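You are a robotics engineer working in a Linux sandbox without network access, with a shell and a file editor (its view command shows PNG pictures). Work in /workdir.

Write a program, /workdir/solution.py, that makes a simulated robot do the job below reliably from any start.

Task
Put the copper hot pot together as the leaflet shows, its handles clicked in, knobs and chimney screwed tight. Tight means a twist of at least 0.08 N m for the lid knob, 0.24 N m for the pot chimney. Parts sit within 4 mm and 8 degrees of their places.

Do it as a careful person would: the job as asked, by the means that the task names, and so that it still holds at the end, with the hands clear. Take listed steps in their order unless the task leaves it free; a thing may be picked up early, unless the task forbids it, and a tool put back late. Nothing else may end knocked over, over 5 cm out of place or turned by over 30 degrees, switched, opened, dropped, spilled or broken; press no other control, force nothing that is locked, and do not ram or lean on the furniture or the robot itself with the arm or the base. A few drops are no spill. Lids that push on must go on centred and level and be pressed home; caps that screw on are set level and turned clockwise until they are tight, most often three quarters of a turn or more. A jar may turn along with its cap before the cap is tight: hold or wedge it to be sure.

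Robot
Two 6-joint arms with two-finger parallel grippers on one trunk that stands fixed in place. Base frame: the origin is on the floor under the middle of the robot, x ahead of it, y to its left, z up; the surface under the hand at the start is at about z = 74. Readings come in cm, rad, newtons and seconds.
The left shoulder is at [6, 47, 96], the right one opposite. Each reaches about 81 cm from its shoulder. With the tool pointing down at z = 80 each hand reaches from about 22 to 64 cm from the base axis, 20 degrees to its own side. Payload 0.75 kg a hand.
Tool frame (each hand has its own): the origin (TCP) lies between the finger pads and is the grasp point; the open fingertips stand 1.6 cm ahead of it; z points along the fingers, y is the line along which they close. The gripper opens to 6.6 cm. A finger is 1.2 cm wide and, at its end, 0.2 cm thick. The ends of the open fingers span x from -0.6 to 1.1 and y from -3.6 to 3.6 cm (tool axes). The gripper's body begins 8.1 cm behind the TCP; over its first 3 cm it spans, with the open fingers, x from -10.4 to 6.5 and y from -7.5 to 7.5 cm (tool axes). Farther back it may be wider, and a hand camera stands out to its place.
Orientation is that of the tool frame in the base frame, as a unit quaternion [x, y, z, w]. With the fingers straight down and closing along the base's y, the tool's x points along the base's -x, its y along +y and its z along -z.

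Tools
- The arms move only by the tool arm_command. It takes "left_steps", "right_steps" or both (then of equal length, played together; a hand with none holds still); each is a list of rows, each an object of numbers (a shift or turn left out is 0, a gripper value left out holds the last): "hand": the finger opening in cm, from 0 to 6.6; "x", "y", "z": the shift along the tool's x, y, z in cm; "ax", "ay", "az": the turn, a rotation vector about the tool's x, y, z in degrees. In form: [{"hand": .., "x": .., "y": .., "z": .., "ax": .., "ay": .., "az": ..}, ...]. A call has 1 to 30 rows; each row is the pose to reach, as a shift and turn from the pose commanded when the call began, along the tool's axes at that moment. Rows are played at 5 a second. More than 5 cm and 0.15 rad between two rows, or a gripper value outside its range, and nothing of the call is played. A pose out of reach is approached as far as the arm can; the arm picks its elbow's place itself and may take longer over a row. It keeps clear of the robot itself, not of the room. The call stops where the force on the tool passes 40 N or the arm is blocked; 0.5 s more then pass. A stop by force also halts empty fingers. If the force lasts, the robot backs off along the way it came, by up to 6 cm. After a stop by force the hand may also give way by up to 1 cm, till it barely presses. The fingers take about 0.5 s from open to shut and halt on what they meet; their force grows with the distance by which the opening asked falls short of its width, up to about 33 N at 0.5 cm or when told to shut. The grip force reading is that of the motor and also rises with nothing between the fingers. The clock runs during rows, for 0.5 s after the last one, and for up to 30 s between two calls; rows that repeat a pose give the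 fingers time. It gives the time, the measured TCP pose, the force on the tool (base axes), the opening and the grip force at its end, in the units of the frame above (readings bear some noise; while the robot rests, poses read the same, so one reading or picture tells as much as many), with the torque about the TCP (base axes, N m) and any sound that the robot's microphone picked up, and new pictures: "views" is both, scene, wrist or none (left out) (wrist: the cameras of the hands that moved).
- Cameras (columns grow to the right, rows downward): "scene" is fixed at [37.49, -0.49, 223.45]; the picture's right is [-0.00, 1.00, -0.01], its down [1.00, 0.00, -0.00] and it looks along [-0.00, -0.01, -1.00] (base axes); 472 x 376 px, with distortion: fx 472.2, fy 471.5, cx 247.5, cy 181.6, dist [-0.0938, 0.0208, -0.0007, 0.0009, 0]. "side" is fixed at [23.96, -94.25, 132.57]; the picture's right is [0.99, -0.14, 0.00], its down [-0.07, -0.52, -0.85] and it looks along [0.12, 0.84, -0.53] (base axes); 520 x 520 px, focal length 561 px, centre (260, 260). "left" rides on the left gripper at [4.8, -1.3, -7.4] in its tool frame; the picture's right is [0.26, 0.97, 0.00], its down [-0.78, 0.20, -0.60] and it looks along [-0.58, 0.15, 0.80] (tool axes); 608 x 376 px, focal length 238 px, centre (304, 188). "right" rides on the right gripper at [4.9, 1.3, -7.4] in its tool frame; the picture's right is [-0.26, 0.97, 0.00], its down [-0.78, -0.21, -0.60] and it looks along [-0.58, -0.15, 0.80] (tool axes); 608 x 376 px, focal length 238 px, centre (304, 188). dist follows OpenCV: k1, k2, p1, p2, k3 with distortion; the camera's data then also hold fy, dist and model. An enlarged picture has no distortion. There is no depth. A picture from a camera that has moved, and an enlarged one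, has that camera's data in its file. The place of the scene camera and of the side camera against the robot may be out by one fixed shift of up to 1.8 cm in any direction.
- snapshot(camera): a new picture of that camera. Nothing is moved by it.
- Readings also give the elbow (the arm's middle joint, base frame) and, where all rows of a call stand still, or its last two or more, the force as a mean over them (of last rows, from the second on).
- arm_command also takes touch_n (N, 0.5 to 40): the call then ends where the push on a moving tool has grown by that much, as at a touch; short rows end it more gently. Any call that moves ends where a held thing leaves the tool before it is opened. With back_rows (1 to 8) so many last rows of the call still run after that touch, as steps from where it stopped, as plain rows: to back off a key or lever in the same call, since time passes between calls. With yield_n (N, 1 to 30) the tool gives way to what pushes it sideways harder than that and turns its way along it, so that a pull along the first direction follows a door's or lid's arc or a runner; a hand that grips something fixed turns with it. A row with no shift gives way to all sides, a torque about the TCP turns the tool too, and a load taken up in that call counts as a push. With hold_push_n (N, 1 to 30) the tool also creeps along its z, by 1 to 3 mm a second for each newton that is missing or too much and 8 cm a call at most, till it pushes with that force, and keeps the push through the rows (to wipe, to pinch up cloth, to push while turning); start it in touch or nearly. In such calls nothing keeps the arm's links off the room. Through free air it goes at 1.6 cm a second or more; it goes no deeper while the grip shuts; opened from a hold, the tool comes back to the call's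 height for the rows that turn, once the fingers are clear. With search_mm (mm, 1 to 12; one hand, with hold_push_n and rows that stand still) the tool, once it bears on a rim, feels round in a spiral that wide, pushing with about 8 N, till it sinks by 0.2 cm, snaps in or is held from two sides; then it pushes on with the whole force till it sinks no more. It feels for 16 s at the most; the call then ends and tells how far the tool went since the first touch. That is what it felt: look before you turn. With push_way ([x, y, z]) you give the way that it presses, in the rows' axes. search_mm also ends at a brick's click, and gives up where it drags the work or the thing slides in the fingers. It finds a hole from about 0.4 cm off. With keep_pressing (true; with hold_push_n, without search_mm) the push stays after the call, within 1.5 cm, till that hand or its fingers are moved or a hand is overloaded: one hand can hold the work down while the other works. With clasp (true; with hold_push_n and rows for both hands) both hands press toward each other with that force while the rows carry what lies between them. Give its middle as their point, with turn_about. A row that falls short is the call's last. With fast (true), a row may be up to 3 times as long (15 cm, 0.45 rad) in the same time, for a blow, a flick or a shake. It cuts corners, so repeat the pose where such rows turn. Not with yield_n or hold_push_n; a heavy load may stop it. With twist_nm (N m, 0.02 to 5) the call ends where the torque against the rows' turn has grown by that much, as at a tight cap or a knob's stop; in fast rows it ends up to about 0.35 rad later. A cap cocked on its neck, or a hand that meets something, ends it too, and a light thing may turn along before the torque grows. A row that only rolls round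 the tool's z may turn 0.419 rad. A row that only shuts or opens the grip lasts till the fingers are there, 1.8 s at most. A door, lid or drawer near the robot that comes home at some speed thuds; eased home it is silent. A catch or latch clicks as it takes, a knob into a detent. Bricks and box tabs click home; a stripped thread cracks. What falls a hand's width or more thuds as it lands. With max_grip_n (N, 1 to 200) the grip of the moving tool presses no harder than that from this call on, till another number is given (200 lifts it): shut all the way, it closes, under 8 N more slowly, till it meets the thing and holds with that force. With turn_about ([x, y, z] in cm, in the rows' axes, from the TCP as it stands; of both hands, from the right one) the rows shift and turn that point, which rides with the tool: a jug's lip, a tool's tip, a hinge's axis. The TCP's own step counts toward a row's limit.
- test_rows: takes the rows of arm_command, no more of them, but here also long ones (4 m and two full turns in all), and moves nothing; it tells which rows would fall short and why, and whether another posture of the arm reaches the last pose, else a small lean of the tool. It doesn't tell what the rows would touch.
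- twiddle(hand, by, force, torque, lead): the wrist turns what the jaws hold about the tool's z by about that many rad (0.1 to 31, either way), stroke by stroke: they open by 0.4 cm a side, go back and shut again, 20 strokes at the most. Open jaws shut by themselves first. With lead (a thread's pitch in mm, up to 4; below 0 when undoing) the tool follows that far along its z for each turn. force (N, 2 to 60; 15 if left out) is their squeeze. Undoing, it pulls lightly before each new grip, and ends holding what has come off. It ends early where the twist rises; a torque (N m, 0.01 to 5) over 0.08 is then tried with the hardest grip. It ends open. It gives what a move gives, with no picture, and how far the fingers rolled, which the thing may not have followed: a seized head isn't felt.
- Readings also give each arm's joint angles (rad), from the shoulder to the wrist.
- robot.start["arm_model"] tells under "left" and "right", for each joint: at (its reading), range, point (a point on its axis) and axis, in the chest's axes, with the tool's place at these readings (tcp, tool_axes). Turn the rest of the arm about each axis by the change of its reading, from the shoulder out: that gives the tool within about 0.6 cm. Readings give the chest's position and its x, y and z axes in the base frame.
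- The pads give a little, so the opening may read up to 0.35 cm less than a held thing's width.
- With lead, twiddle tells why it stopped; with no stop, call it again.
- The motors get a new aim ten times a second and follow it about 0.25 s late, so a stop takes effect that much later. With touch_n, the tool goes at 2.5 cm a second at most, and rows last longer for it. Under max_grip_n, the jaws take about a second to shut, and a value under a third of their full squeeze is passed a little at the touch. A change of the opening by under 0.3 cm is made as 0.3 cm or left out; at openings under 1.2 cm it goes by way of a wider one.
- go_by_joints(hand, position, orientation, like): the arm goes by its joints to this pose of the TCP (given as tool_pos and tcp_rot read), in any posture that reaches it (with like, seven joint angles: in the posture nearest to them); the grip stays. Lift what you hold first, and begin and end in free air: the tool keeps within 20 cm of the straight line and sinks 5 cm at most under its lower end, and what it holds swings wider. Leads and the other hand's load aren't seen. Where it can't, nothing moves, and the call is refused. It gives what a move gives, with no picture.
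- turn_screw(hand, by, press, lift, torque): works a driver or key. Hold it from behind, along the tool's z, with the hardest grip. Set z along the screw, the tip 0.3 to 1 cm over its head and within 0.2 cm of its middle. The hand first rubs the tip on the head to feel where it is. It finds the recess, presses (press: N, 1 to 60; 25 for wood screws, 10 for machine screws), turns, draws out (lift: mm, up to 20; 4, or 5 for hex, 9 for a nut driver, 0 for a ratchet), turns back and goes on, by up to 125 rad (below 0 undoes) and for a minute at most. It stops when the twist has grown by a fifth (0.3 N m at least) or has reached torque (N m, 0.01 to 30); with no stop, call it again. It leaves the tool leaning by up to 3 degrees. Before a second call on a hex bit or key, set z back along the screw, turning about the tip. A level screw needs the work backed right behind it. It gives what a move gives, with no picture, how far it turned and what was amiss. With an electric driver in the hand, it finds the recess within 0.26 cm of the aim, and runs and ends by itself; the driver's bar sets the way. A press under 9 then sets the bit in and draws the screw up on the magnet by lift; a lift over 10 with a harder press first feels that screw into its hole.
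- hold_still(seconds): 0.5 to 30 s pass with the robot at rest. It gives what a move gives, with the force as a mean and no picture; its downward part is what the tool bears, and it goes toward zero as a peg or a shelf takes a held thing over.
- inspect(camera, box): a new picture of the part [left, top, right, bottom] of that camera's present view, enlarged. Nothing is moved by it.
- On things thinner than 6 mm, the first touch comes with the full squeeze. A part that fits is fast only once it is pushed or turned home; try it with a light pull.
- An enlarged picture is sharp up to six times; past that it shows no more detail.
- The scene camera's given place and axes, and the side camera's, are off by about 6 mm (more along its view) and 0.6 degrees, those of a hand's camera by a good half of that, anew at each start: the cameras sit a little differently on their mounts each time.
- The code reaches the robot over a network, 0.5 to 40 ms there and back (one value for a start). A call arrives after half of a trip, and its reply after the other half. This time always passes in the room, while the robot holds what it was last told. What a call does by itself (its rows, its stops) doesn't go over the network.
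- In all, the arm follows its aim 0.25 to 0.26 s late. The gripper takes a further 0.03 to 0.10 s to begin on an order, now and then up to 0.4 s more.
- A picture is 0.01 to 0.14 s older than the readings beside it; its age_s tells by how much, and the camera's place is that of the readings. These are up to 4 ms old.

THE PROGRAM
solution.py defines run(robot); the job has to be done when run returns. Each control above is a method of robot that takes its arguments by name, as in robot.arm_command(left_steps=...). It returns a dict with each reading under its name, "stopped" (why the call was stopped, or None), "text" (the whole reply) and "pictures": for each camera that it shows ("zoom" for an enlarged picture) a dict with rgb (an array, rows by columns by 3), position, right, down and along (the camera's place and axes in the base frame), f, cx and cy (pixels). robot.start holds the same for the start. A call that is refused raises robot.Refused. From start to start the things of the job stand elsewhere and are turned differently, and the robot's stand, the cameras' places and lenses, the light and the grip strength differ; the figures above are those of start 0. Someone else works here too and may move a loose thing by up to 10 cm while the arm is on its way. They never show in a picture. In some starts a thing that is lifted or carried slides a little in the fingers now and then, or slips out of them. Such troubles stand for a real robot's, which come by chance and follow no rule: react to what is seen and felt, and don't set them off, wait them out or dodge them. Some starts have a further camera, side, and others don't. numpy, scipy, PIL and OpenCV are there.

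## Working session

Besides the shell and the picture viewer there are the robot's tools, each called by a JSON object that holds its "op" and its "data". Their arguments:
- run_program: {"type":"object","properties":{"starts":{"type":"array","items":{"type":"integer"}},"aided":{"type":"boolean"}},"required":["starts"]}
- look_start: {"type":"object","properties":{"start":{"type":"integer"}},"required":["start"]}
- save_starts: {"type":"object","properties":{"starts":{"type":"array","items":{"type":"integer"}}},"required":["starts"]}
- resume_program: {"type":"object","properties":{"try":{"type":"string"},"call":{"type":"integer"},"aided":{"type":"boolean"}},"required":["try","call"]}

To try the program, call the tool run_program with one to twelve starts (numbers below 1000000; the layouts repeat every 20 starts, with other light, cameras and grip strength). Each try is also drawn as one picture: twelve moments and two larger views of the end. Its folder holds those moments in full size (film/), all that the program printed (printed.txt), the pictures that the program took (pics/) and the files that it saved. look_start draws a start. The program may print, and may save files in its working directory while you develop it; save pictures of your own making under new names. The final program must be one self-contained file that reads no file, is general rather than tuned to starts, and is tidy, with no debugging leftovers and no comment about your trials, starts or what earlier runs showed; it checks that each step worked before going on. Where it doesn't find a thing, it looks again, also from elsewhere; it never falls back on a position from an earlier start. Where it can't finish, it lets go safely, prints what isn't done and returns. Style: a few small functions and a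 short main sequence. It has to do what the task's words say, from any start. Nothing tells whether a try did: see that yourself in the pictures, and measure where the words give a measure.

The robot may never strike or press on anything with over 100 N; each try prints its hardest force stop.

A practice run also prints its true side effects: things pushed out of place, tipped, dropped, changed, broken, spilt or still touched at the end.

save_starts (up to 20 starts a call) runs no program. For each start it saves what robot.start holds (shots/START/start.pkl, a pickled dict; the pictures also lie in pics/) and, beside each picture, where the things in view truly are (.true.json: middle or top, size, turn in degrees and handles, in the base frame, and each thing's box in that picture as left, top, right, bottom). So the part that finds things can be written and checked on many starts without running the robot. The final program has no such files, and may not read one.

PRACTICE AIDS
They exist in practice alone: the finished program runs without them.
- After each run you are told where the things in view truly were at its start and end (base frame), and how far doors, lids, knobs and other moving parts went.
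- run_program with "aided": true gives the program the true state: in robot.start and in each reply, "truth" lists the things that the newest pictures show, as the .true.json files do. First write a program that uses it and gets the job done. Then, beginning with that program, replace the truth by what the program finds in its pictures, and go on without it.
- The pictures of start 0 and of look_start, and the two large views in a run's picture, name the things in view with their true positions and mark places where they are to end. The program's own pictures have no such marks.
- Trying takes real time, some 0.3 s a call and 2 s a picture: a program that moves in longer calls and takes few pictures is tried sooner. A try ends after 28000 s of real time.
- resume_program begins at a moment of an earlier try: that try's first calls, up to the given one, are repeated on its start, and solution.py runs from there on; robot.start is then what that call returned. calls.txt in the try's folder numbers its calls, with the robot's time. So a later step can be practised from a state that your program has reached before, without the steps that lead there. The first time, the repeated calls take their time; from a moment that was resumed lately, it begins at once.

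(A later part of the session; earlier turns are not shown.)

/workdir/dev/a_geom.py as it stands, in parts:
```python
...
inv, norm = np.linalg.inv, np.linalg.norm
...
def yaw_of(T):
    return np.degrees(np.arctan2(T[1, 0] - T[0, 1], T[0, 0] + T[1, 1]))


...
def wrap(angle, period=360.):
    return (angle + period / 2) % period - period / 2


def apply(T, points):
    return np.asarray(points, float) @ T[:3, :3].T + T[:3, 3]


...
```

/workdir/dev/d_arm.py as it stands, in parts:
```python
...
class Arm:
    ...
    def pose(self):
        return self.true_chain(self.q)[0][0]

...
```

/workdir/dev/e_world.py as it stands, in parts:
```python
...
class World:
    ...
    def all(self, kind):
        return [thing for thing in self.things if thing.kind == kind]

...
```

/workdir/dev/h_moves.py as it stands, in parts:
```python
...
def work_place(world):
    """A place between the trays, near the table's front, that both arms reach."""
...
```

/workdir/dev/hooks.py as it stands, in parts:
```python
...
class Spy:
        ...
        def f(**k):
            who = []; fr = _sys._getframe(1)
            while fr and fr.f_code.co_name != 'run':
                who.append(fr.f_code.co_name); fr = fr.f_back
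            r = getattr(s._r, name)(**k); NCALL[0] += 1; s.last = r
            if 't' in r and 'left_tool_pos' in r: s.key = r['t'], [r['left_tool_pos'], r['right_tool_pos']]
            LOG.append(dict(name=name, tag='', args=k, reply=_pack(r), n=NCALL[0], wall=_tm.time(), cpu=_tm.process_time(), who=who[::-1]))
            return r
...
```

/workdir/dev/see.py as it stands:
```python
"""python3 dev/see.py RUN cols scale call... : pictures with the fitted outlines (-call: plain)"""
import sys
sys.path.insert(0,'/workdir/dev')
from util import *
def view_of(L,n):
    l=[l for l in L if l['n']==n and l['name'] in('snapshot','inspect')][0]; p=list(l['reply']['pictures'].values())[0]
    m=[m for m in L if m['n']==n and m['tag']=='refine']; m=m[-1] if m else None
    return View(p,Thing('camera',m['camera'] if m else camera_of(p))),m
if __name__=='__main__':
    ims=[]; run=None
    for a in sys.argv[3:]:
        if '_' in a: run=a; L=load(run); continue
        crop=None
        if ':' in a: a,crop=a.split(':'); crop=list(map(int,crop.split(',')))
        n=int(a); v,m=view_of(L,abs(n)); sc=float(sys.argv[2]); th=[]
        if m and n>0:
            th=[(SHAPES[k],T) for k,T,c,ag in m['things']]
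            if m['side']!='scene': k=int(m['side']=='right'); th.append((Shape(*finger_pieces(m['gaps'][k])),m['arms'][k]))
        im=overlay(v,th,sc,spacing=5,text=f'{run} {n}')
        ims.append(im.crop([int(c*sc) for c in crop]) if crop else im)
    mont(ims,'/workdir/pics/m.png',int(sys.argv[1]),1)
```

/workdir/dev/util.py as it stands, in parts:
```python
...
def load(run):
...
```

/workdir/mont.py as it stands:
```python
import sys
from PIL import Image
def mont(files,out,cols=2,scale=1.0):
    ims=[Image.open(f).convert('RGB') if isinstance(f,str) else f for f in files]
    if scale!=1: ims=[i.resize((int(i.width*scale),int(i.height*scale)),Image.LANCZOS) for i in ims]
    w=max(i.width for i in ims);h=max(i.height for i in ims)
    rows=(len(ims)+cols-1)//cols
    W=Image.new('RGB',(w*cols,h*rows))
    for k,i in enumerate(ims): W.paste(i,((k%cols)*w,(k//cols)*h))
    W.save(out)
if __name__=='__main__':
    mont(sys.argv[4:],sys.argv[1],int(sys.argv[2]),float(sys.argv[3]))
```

View /workdir/pics/m.png

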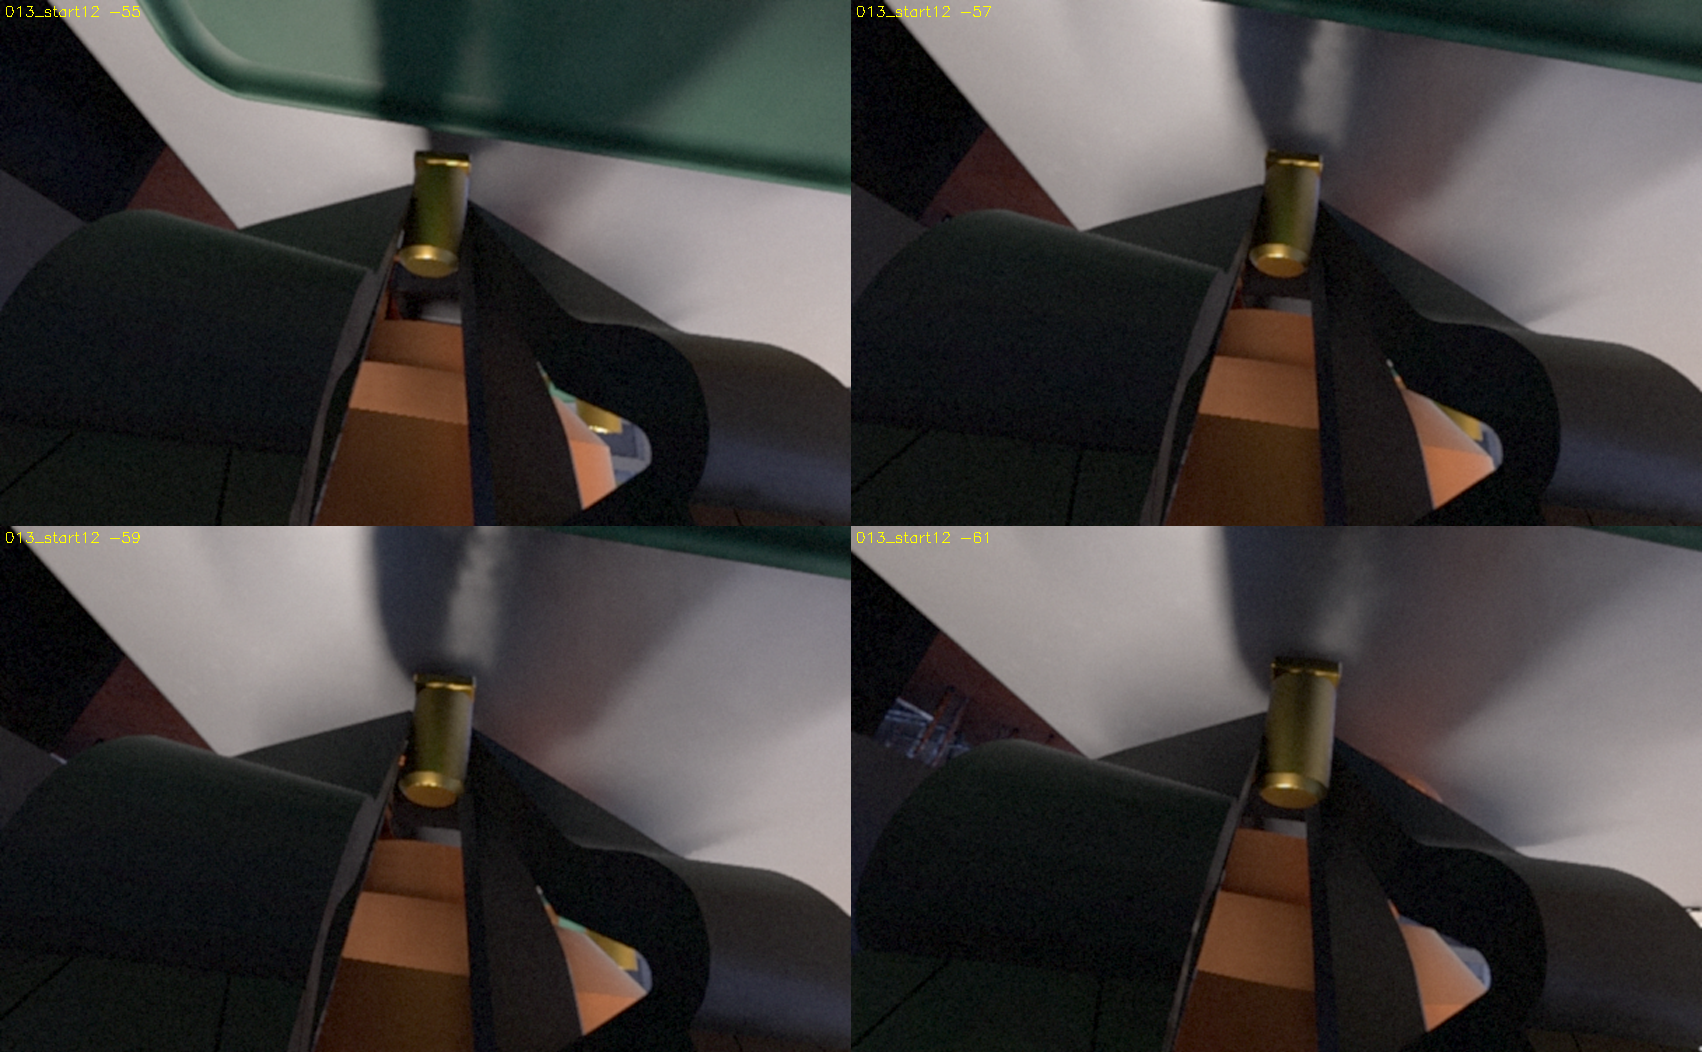

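View /workdir/runs/013_start12/film.png

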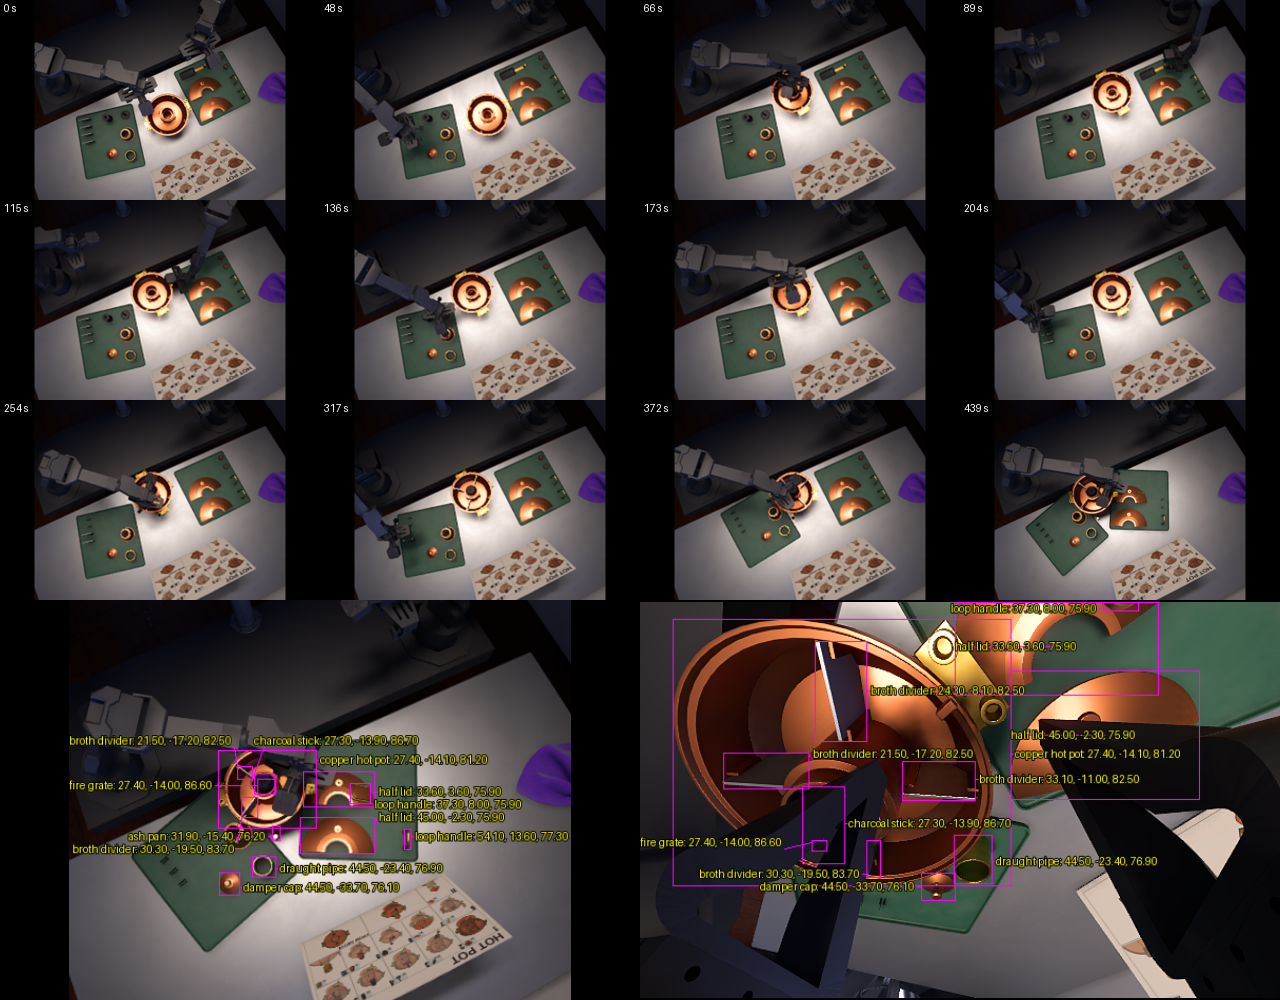

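```bash
cd /workdir; cat start0/pics/000_scene.json | cut -c1-1500; echo; cat shots/0/pics/000_scene.true.json | cut -c1-900; ls dev/old | head -50; ls runs | head -30
```

```text
{"position": [37.49, -0.49, 223.45], "right": [-0.0004, 1.0, -0.0059], "down": [1.0, 0.0004, -0.0012], "along": [-0.0012, -0.0059, -1.0], "f": 472.2, "cx": 247.5, "cy": 181.6, "fy": 471.5, "dist": [-0.0938, 0.0208, -0.0007, 0.0009, 0], "model": "radial", "age_s": 0.047}

{"time_s": 0.0, "things": [{"name": "copper hot pot", "centre": [44.5, -8.0, 81.2], "size": [24.6, 20.8, 14.5], "yaw": -90.0, "tilt": 0, "foot_top_z": [74.0, 88.5], "box": [179, 174, 261, 245]}, {"name": "ash pan", "centre": [27.5, 16.5, 76.0], "size": [4.4, 16.0, 3.2], "yaw": -180.0, "tilt": 0, "foot_top_z": [74.4, 77.6], "box": [274, 150, 326, 160]}, {"name": "fire grate", "centre": [34.2, -31.0, 78.5], "size": [4.9, 5.2, 8.2], "yaw": -93.0, "tilt": 0, "foot_top_z": [74.4, 82.6], "box": [141, 167, 157, 183]}, {"name": "charcoal stick", "centre": [33.8, -40.0, 78.1], "size": [3.6, 4.1, 7.5], "yaw": -93.0, "tilt": 0, "foot_top_z": [74.4, 81.9], "box": [108, 166, 127, 180]}, {"name": "broth divider", "centre": [31.1, -52.0, 76.9], "size": [5.5, 0.3, 5.1], "yaw": -93.0, "tilt": 0, "foot_top_z": [74.4, 79.5], "box": [69, 164, 92, 166]}, {"name": "broth divider", "centre": [35.1, -52.2, 76.9
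ba_io.py
base0.py
c_vision.py
d_arm.py
hooks.py
kin0.py
o0.txt
o3.txt
p_probe1.py
p_probe2.py
shapes0.py
show.py
t1.py
t10.py
t11.py
t2.py
t3.py
t4.py
t5.py
t6.py
t7.py
t8.py
t9.py
util.py
002_start1
003_start0
004_start0
005_start0
005_start3
006_start0
006_start16
006_start3
007_start0
007_start1
007_start10
007_start14
007_start16
007_start18
007_start4
007_start8
008_start2
009_start0
009_start1
009_start2
009_start3
009_start4
009_start5
009_start6
009_start7
009_start8
009_start9
010_start10
010_start11
010_start12
```

```bash
cd /workdir; cat > /tmp/a.py <<'E'
import sys; sys.path.insert(0,'/workdir/dev')
from util import *
for n in range(20):
    w=pickle.load(open(f'/tmp/world{n}.pkl','rb'))
    tr=sorted(w.all('tray'),key=lambda t:t.pose[1,3]); p=work_place(w)
    r=[apply(t.pose,t.shape.cloud) for t in tr]
    room=[norm(c[:,:2]-p[:2],axis=1).min() for c in r]
    print(n,'front %.1f'%w.front,'place',p[:2],'room',np.array(room),'sum %.1f'%sum(room),'pot',w.pot.pose[:2,3],'trays',[ (t.pose[:2,3].round(1).tolist(),round(wrap(yaw_of(t.pose),180))) for t in tr],'D',np.array([norm(p[:2]-a.shoulder[:2]) for a in w.arms]))
E
python3 /tmp/a.py; python3 dev/log.py 013_start12 67 252 | grep -E "plan|slide_pot t|cut|placed|yaw score" | sed 's/|[^[]*\[/ [/g' | cut -c1-260
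```

```text
0 front 20.9 place [31.5  -7.25] room [19.15 12.76] sum 31.9 pot [45.24 -8.51] trays [([46.1, -43.1], -3), ([40.7, 21.4], 0)] D [59.98 47.19]
1 front 24.5 place [34.02 -4.75] room [16.93 13.33] sum 30.3 pot [48.94 -6.9 ] trays [([47.9, -40.9], -15), ([44.9, 23.9], -3)] D [58.84 50.68]
2 front 20.5 place [ 31.5 -11.5] room [16.8  12.77] sum 29.6 pot [ 44.6  -12.96] trays [([46.0, -43.7], 2), ([40.5, 17.1], 0)] D [63.81 43.72]
3 front 24.7 place [34.16 -4.75] room [13.69 17.09] sum 30.8 pot [49.1  -1.85] trays [([47.1, -36.7], -9), ([44.5, 28.3], 0)] D [58.94 50.76]
4 front 18.8 place [31.5 -4.5] room [18.27 15.43] sum 33.7 pot [43.23 -4.24] trays [([44.1, -39.4], -3), ([38.4, 26.5], -2)] D [57.46 49.56]
5 front 21.8 place [31.5  -3.25] room [12.76 19.25] sum 32.0 pot [47.79  1.56] trays [([43.8, -30.6], 7), ([41.8, 31.7], -1)] D [56.36 50.64]
6 front 21.2 place [31.5 -4.5] room [14.39 15.78] sum 30.2 pot [45.55 -3.7 ] trays [([46.1, -35.2], -1), ([43.2, 27.1], -1)] D [57.46 49.57]
7 front 25.0 place [34.51 -2.75] room [12.63 17.98] sum 30.6 pot [45.75 -0.94] trays [([49.4, -31.8], -2), ([45.1, 31.1], 0)] D [57.34 52.64]
8 front 25.4 place [34.86 -3.5 ] room [12.61 19.93] sum 32.5 pot [40.51  2.14] trays [([46.6, -31.7], 2), ([45.8, 32.2], -1)] D [58.17 52.19]
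9 front 21.0 place [31.5 -1. ] room [12.69 16.38] sum 29.1 pot [45.08  1.4 ] trays [([42.1, -31.4], -8), ([40.6, 31.3], 0)] D [54.35 52.61]
10 front 26.0 place [35.54 -4.75] room [14.27 19.57] sum 33.8 pot [53.53  0.54] trays [([50.0, -34.7], 1), ([46.2, 30.6], 0)] D [59.58 51.54]
11 front 25.3 place [34.8  -8.25] room [16.15 12.73] sum 28.9 pot [ 49.48 -10.05] trays [([49.3, -42.8], -10), ([44.8, 20.9], 3)] D [62.3  48.28]
12 front 20.2 place [31.5 -3. ] room [12.62 15.95] sum 28.6 pot [44.67 -1.34] trays [([43.0, -34.4], -12), ([40.6, 28.8], 0)] D [56.1  50.87]
13 front 19.2 place [31.5 -1. ] room [12.65 18.41] sum 31.1 pot [46.6   2.82] trays [([40.6, -29.5], 0), ([40.1, 33.1], -2)] D [54.36 52.6 ]
14 front 24.7 place [34.2  -1.25] room [12.72 18.11] sum 30.8 pot [45.82  2.65] trays [([50.6, -28.5], 5), ([44.7, 32.7], 0)] D [55.89 53.75]
15 front 25.0 place [34.49 -2.  ] room [12.71 18.72] sum 31.4 pot [49.45  2.35] trays [([50.7, -30.3], 1), ([45.2, 32.5], 0)] D [56.67 53.27]
16 front 30.3 place [39.8  -4.75] room [12.8  17.56] sum 30.4 pot [54.8  -2.32] trays [([50.9, -32.9], 2), ([48.9, 28.8], 0)] D [61.82 54.1 ]
17 front 24.0 place [33.53 -4.75] room [15.05 18.13] sum 33.2 pot [48.55 -2.01] trays [([46.1, -35.9], -1), ([43.4, 29.1], -1)] D [58.62 50.41]
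18 front 24.6 place [34.1  -0.75] room [12.69 16.89] sum 29.6 pot [49.12  1.13] trays [([47.7, -32.9], -16), ([43.8, 32.0], 0)] D [55.4  54.11]
19 front 25.5 place [34.99 -1.25] room [12.65 18.6 ] sum 31.2 pot [44.77  2.74] trays [([45.4, -30.0], -1), ([44.0, 33.5], 2)] D [56.28 54.15]
67 checkpoint t122 r F 1 2 0 Tz 0.00 gap 6.59/0  [checkpoint label 1] [plan grate cost 0.11] 
89 let_go/grip t157 r F 3 3 -3 Tz 0.02 gap 6.59/0  90 PIC 0.2mm 0.0d  [placed grate off 0.01 -0.09 0.02 turn 0.08 0.03 0.20] 
91 checkpoint t159 r F 3 4 -4 Tz 0.00 gap 6.59/0  [checkpoint label 2] [plan charcoal cost 1.63] 
118 let_go/grip t195 r F 2 3 -5 Tz -0.02 gap 6.59/0  119 PIC 0.2mm 0.0d  [placed charcoal off -0.12 -0.11 0.06 turn 0.25 -0.27 0.14] 
121 cut_corner/travel t200 r F 8 3 -1 Tz -0.08 gap 6.59/0  z 85.36 miss 1.5 4.4 -0.5 122 PIC 0.5mm 0.1d  [cut score -1.79] [plan divider cost 0.86] 
145 let_go/grip t231 r F -0 -0 -6 Tz 0.04 gap 6.59/0  146 PIC 0.3mm 0.2d  [placed divider off 0.04 0.02 -0.01 turn 0.03 0.06 -0.47] 
148 cut_corner/travel t236 r F 7 2 0 Tz 0.05 gap 6.59/0  z 85.21 miss 1.3 2.3 -1.8 149 PIC 0.8mm 0.2d  [cut score -1.91] [plan divider cost 0.73] 
174 let_go/grip t270 r F -0 2 -6 Tz 0.00 gap 6.59/0  175 PIC 0.1mm 0.3d  [placed divider off 0.02 -0.08 -0.01 turn 0.19 0.04 -0.47] 
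177 cut_corner/travel t277 r F 9 2 -2 Tz 0.09 gap 6.59/0  z 85.26 miss 2.7 1.4 -1.4 178 PIC 0.7mm 0.3d  [cut score -1.76] [plan divider cost 0.75] 
203 let_go/grip t312 r F 4 8 -3 Tz -0.05 gap 6.59/0  204 PIC 0.2mm 0.4d  [placed divider off -0.02 0.02 0.00 turn 0.05 -0.03 -0.01] 
206 cut_corner/travel t318 r F -3 1 3 Tz -0.08 gap 6.59/0  z 85.62 miss -0.6 0.7 2.2 207 PIC [moved divider near 0.27 far 0.62 motion 0.36 1.13 -0.00 0.25 -0.32 -0.10] 0.6mm 0.3d  [cut score 0.32] [plan divider cost 7.23] 
216 move_pot/slide_pot t334 r F -2 -6 2 Tz 1.03 gap 6.05/21  z 88.84 miss -2.9 2.7 -0.6 217 PIC [yaw score 0.16 by 38.00 second 0.13] [yaw score 0.24 by 0.25 second 0.22] 0.1mm 0.1d | pot* 0.76 d4.1 e(3 2 1) tilt 0.5/0 yaw -0 | char 0.74 d4.2 e(4 2 1) tilt 0.4
218 move_pot/slide_pot t338 r F 10 16 -3 Tz 0.79 gap 6.05/21  z 88.94 miss 2.1 -0.5 1.0 219 PIC [yaw score 0.81 by -1.00 second 0.14] [yaw score 0.75 by 0.50 second 0.53] 0.1mm 0.0d | pot* 0.78 d0.8 e(3 3 1) tilt 0.6/0 yaw -1 | char 0.64 d0.9 e(4 2 1) tilt 0.5
223 let_go/grip t344 r F -0 -1 -7 Tz -0.05 gap 6.59/0  224 PIC 0.5mm 0.4d  [plan divider cost 0.73] 
250 let_go/grip t382 r F 2 3 -4 Tz 0.01 gap 6.59/0  251 PIC 0.1mm 0.1d  [placed divider off -0.00 0.13 0.01 turn -0.06 0.01 -0.23] 
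252 checkpoint t384 r F 5 5 -3 Tz -0.02 gap 6.59/0  [checkpoint label 7] [plan handle cost 0.28] 
```

```bash
cd /workdir; python3 dev/see.py 2 1.4 013_start12 -178 -207 207 -226; cat > /tmp/a.py <<'E'
import sys; sys.path.insert(0,'/workdir/dev')
from util import *
L=load('013_start12'); last=None
for l in L:
    if l['name'] in('snapshot','inspect') and l['n']<240:
        d=[(t['centre'],t['yaw'],t['tilt']) for t in l['reply']['truth'] if t['name']=='broth divider' and t['centre'][1]<-30 and t['centre'][2]<78]
        if d and d!=last: print(l['n'],d); last=d
E
python3 /tmp/a.py
```

```text
3 [([27.5, -43.3, 76.9], -102.0, 0), ([31.4, -44.1, 76.9], -102.0, 0), ([35.4, -44.9, 76.9], -102.0, 0), ([39.3, -45.7, 76.9], -102.0, 0)]
132 [([31.3, -44.0, 76.9], -102.0, 0), ([35.2, -44.8, 76.9], -102.0, 0), ([39.1, -45.6, 76.9], -102.0, 0)]
159 [([35.2, -44.8, 76.9], -102.0, 0), ([39.1, -45.6, 76.9], -102.0, 0)]
188 [([38.4, -45.1, 77.0], -103.0, 4)]
```

View /workdir/pics/m.png

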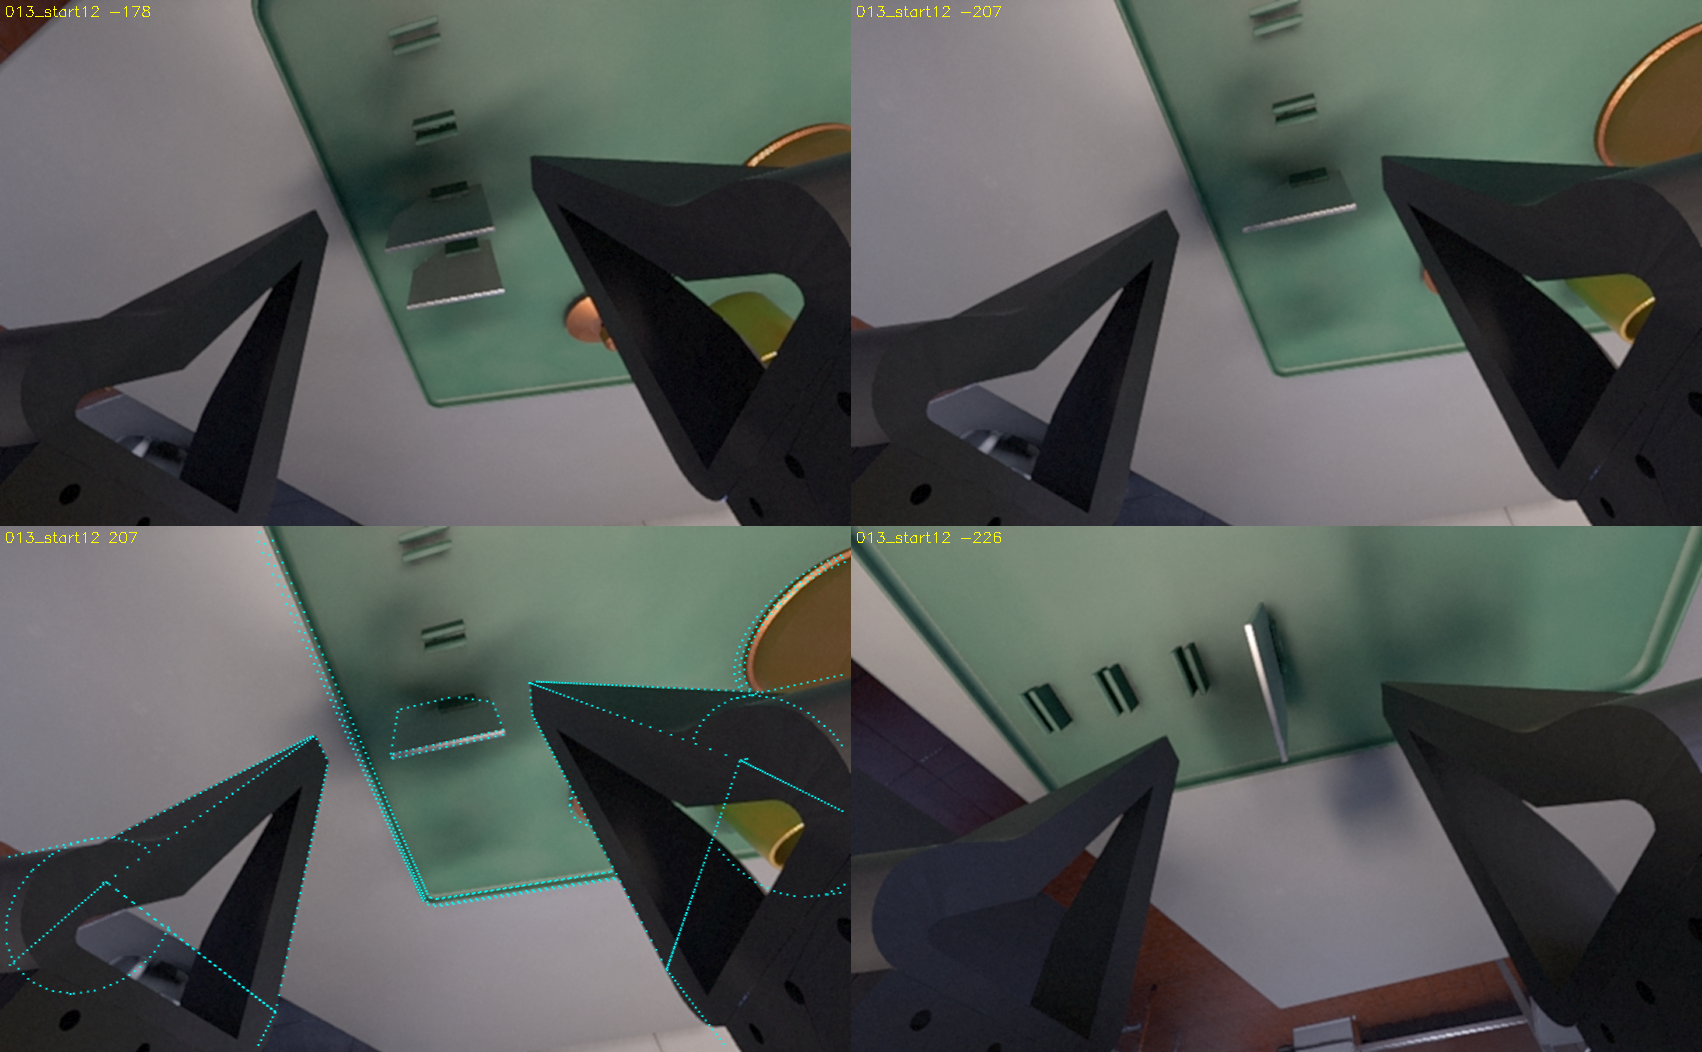

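```bash
cd /workdir; python3 dev/log.py 013_start1 33 48 | cut -c1-260; python3 dev/log.py 013_start12 33 45 | cut -c1-260;  python3 dev/log.py 013_start19 33 50 | cut -c1-260; cat > /tmp/a.py <<'E'
import sys; sys.path.insert(0,'/workdir/dev')
from util import *
L=load('013_start1')
for l in L:
    if 38<=l['n']<=44:
        if l['name']=='arm_command': print(l['n'],len(l['args']['left_steps']),np.array([[r[k] for k in('x','y','z','ax','ay','az')] for r in l['args']['left_steps']])[::2],l['reply']['left_joint angles'])
        if l['tag']=='follow': print('start',l['start'][:3,3],'goal',l['goal'][:3,3],'got',l['got'][:3,3],1000*(l['q']-l['want']))
E
python3 /tmp/a.py
```

```text
33 checkpoint t77 r F 1 2 -6 Tz 0.08 gap 6.61/0  [checkpoint label 0] [plan pan cost 2.59] 
34 park/travel t81 r F 4 9 4 Tz 0.00 gap 6.61/0  z 105.09 miss 2.6 2.5 0.9 
35 take/travel t84 l F 4 0 5 Tz -0.16 gap 6.61/0  z 80.76 miss -0.2 -2.3 0.6 36 PIC 1.2mm 0.3d | pot 0.41 d2.0 e(0 3 -1) tilt 0.5/0 yaw 0 | pan 0.55 d1.7 e(-1 1 0) tilt 0.0/0 yaw -1 
37 take/reach t86 l F -8 4 6 Tz -0.19 gap 6.61/0  z 79.23 miss -0.1 -1.0 0.5 38 PIC 0.2mm 0.1d | pot 0.39 d0.2 e(0 3 -1) tilt 0.4/0 yaw 0 
39 take/reach t88 l F 0 -0 2 Tz -0.04 gap 3.39/0  z 79.20 miss 0.5 -1.0 0.3 
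40 take/reach t89 l F -4 2 7 Tz -0.18 gap 3.39/0  z 77.48 miss 0.7 0.7 1.9 
41 take/reach t90 l F 3 0 5 Tz -0.20 gap 3.39/0  z 77.37 miss 0.4 0.4 0.8 
42 take/grip t92 l F 3 1 7 Tz -0.14 gap 1.47/33  
43 slide_in/travel t94 l F 10 -3 -6 Tz -0.20 gap 1.47/32  z 78.43 miss -4.4 4.5 -9.0 44 PIC 0.3mm 0.0d | pot 0.41 d0.5 e(0 3 -1) tilt 0.3/0 yaw 0 | pan* 0.43 d0.7 e(-2 1 5) tilt 3.0/3 yaw -1 
45 slide_in/reach t97 l F -8 13 6 Tz -0.08 gap 1.47/33  z 78.82 miss 0.9 3.6 -1.5 
46 slide_in/reach t98 l F 8 1 -6 Tz -0.20 gap 1.47/33  z 78.88 miss 2.1 2.4 -0.9 
47 slide_in/reach t99 l F 2 4 -3 Tz 0.10 gap 1.47/33  z 78.89 miss 1.9 2.1 -0.8 48 PIC 0.2mm 0.1d | pot 0.37 d0.3 e(0 3 -1) tilt 0.3/0 yaw 0 | pan* 0.40 d0.1 e(-0 1 8) tilt 3.6/5 yaw -0 

33 park/travel t78 r F 3 8 3 Tz -0.03 gap 6.59/0  z 104.98 miss 2.0 2.6 -0.2 
34 take/travel t81 l F 2 0 6 Tz -0.17 gap 6.59/0  z 80.53 miss -2.4 2.8 -1.7 35 PIC 2.4mm 0.4d | pot 0.41 d3.9 e(4 2 -0) tilt 0.1/0 yaw -0 | pan 0.59 d3.1 e(4 3 0) tilt 0.0/0 yaw -0 
36 take/reach t84 l F -6 3 6 Tz -0.16 gap 6.59/0  z 79.15 miss -0.4 1.7 -0.3 37 PIC 0.3mm 0.1d | pot 0.44 d0.8 e(4 2 -0) tilt 0.1/0 yaw -0 
38 take/reach t85 l F -2 1 -6 Tz 0.06 gap 3.40/0  z 79.15 miss 1.3 1.5 -0.2 
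39 take/reach t86 l F 7 -1 -6 Tz 0.04 gap 3.40/0  z 79.14 miss -1.3 1.5 -0.4 
40 take/reach t88 l F -6 3 6 Tz -0.13 gap 3.40/0  z 77.25 miss 0.5 1.5 -0.4 
41 take/reach t89 l F 8 -1 -9 Tz -0.07 gap 3.40/0  z 77.19 miss -0.6 1.0 -1.0 
42 take/reach t90 l F 2 1 -9 Tz -0.02 gap 3.40/0  z 77.30 miss -0.4 -0.0 0.2 
43 take/grip t92 l F 3 -1 -2 Tz -0.01 gap 1.49/21  
44 slide_in/travel t94 l F 2 0 6 Tz -0.21 gap 1.49/21  z 79.24 miss -1.8 -1.2 -0.5 45 PIC 0.5mm 0.2d | pot 0.45 d0.6 e(4 1 -0) tilt 0.1/0 yaw -0 | pan* 0.46 d1.3 e(3 4 4) tilt 2.1/2 yaw -0 
33 PIC 1.2mm 0.3d | pot 0.79 d0.8 e(3 -0 0) tilt 0.1/0 yaw 1 
34 park/travel t82 l F 2 -6 4 Tz -0.01 gap 6.61/0  z 105.10 miss 2.0 -3.9 1.0 
35 take/travel t85 r F -10 -12 -3 Tz 0.03 gap 6.61/0  z 93.86 miss -1.0 -1.6 8.3 36 PIC 2.6mm 0.2d | pot 0.75 d3.0 e(3 -0 0) tilt 0.1/0 yaw 1 
37 take/reach t87 r F 3 2 5 Tz 0.01 gap 6.61/0  z 91.33 miss -0.6 0.6 0.7 38 PIC 0.2mm 0.0d | pot 0.73 d0.2 e(3 -0 0) tilt 0.1/0 yaw 1 
39 take/reach t88 r F 6 10 -0 Tz 0.00 gap 6.61/0  z 91.17 miss -0.4 0.2 -1.0 
40 take/reach t90 r F 3 3 4 Tz 0.04 gap 6.61/0  z 89.04 miss -0.1 0.1 -0.4 
41 take/grip t92 r F 0 -1 9 Tz -0.03 gap 5.98/28  
42 move_pot/slide_pot t95 r F -8 -14 -3 Tz 0.53 gap 5.99/28  z 89.01 miss -2.6 1.8 -0.4 43 PIC [yaw score 0.44 by 2.00 second 0.12] [yaw score 0.39 by -0.25 second 0.21] 0.1mm 0.0d | pot* 0.75 d1.4 e(2 1 0) tilt 0.2/0 yaw 0 
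44 move_pot/slide_pot t97 r F -11 -15 -4 Tz 0.73 gap 5.99/29  z 89.03 miss -1.1 1.6 0.3 45 PIC [yaw score 0.54 by 0.00 second 0.14] [yaw score 0.53 by 0.25 second 0.27] 0.1mm 0.0d | pot* 0.74 d0.7 e(2 0 0) tilt 0.3/0 yaw 1 
46 slide_pot/let_go t98 r F 2 3 -1 Tz 0.00 gap 5.99/29  
47 let_go/grip t100 r F -3 -5 -3 Tz 0.03 gap 6.61/0  
48 slide_pot/let_go t101 r F -0 -1 -6 Tz 0.01 gap 6.61/0  z 93.02 miss -1.3 0.8 0.0 
49 let_go/grip t102 r F 0 -1 -7 Tz 0.05 gap 6.61/0  50 PIC 0.7mm 0.3d | pot 0.76 d0.7 e(2 -0 0) tilt 0.0/0 yaw 0 
39 3 [[ 0.17 -0.27 -0.14  0.1   0.05 -0.47]
 [ 0.17 -0.27 -0.14  0.1   0.05 -0.47]] [0.358, 0.377, 0.0, 2.194, 0.815, 0.744, -2.213]
start [33.56 26.44 79.23] goal [33.67 26.54 79.18] got [33.72 26.45 79.2 ] [ 2.31  1.75 -5.32 -4.44  3.5  10.87]
40 5 [[-0.13 -0.3   1.06  0.79 -0.01 -0.09]
 [-0.21  0.02  2.41  0.26 -0.08  0.35]
 [-0.21  0.02  2.41  0.26 -0.08  0.35]] [0.387, 0.431, 0.0, 2.194, 0.878, 0.7, -2.274]
start [33.72 26.45 79.2 ] goal [33.32 25.47 77.29] got [33.4  25.54 77.48] [-3.48 -4.05 -2.99 -9.32  7.89  0.56]
41 3 [[ 0.08 -0.39  0.11  0.45  0.02 -0.32]
 [ 0.08 -0.39  0.11  0.45  0.02 -0.32]] [0.387, 0.435, 0.0, 2.194, 0.881, 0.698, -2.276]
start [33.4  25.54 77.48] goal [33.32 25.47 77.29] got [33.36 25.51 77.37] [-3.04 -0.2  -3.02 -4.83  7.16 -4.09]
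42 6 [[-0.  0.  0.  0.  0. -0.]
 [-0.  0.  0.  0.  0. -0.]
 [-0.  0.  0.  0.  0. -0.]] [0.387, 0.435, 0.0, 2.197, 0.887, 0.696, -2.276]
43 5 [[-1.42  0.67 -2.6  -1.79 -0.31  0.6 ]
 [-3.06 -1.59 -0.6  -4.29  1.81 -7.44]
 [-3.06 -1.59 -0.6  -4.29  1.81 -7.44]] [0.494, 0.335, 0.0, 2.307, 0.942, 0.585, -2.096]
start [33.34 25.49 77.35] goal [30.94 23.68 79.33] got [30.49 24.13 78.43] [ -6.83  25.04   5.9    3.47   0.52 -13.76]
```

```bash
cd /workdir; ls runs/002_start1/pics runs/003_start0/pics | head -70; grep -n "inspect" runs/002_start1/solution.py runs/003_start0/solution.py | head
```

```text
runs/002_start1/pics:
000_left.json
000_left.png
000_right.json
000_right.png
000_scene.json
000_scene.png
000_side.json
000_side.png
001_zoom.json
001_zoom.png
002_zoom.json
002_zoom.png
003_zoom.json
003_zoom.png
004_zoom.json
004_zoom.png
005_zoom.json
005_zoom.png
006_zoom.json
006_zoom.png
007_zoom.json
007_zoom.png

runs/003_start0/pics:
000_left.json
000_left.png
000_right.json
000_right.png
000_scene.json
000_scene.png
000_side.json
000_side.png
003_scene.json
003_scene.png
004_side.json
004_side.png
005_zoom.json
005_zoom.png
006_zoom.json
006_zoom.png
007_zoom.json
007_zoom.png
008_zoom.json
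008_zoom.png
009_zoom.json
009_zoom.png
010_zoom.json
010_zoom.png
011_zoom.json
011_zoom.png
012_zoom.json
012_zoom.png
013_zoom.json
013_zoom.png
014_zoom.json
014_zoom.png
015_zoom.json
015_zoom.png
016_zoom.json
016_zoom.png
017_zoom.json
017_zoom.png
029_zoom.json
029_zoom.png
030_zoom.json
030_zoom.png
032_zoom.json
032_zoom.png
033_zoom.json
runs/002_start1/solution.py:5:        r = robot.inspect(camera=cam, box=box)
runs/003_start0/solution.py:54:        r = s.call('inspect', tag=tag, camera=cam, box=[int(round(a)) for a in (u-hw, v-hh, u+hw, v+hh)])
```

```bash
cd /workdir; python3 - <<'E'
from PIL import Image
import glob,sys
sys.path.insert(0,'.')
from mont import mont
fs=sorted(glob.glob('runs/003_start0/pics/0[01]*_zoom.png'))
print([(f[-12:],Image.open(f).size) for f in fs])
mont([Image.open(f).convert('RGB').resize((236,188)) for f in fs],'pics/m.png',5,1)
E
```

```text
[('005_zoom.png', (472, 376)), ('006_zoom.png', (472, 376)), ('007_zoom.png', (472, 376)), ('008_zoom.png', (472, 376)), ('009_zoom.png', (472, 376)), ('010_zoom.png', (472, 376)), ('011_zoom.png', (472, 376)), ('012_zoom.png', (472, 376)), ('013_zoom.png', (520, 520)), ('014_zoom.png', (520, 520)), ('015_zoom.png', (520, 520)), ('016_zoom.png', (520, 520)), ('017_zoom.png', (520, 520))]
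```

View /workdir/pics/m.png

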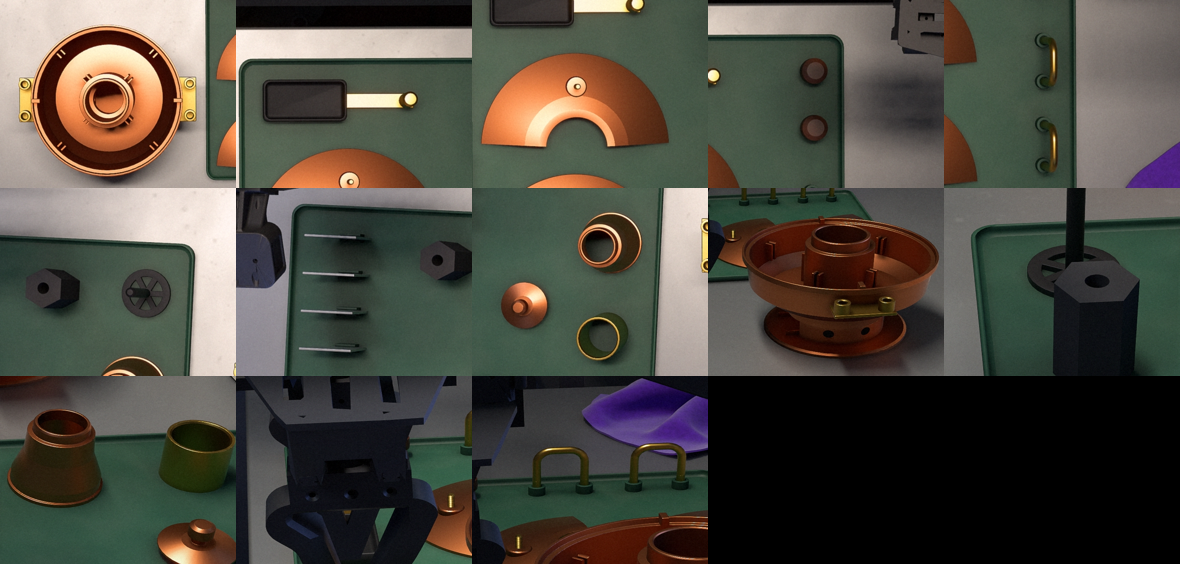

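```bash
cd /workdir; python3 - <<'E'
from PIL import Image
import glob,sys
sys.path.insert(0,'.')
from mont import mont
fs=sorted(glob.glob('runs/002_start1/pics/0*_zoom.png'))+sorted(glob.glob('runs/003_start0/pics/0[2-9]*.png'))
print([(f[-14:]) for f in fs])
mont([Image.open(f).convert('RGB').resize((200,150)) for f in fs],'pics/m.png',7,1)
E
```

```text
['s/001_zoom.png', 's/002_zoom.png', 's/003_zoom.png', 's/004_zoom.png', 's/005_zoom.png', 's/006_zoom.png', 's/007_zoom.png', 's/029_zoom.png', 's/030_zoom.png', 's/032_zoom.png', 's/033_zoom.png', '/034_right.png']
```

View /workdir/pics/m.png

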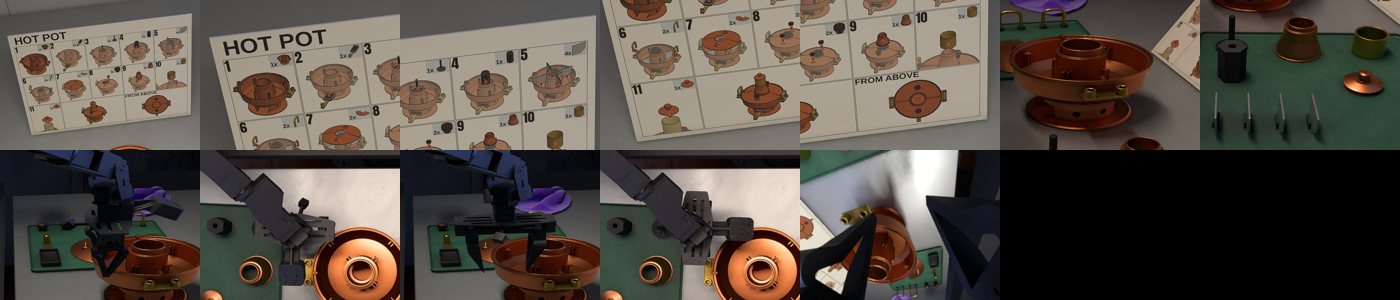

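```bash
cd /workdir; python3 - <<'E'
from PIL import Image
import glob,sys
sys.path.insert(0,'.')
from mont import mont
a=Image.open('runs/002_start1/pics/005_zoom.png').convert('RGB'); print(a.size)
w,h=a.size
b=Image.open('runs/002_start1/pics/004_zoom.png').convert('RGB')
mont([a.crop((int(.38*w),int(.48*h),int(.82*w),int(.88*h))).resize((800,600),Image.BICUBIC),b.crop((int(.6*w),int(.48*h),int(.95*w),int(.83*h))).resize((700,600),Image.BICUBIC)],'pics/m.png',2,1)
E
```

```text
(472, 376)
```

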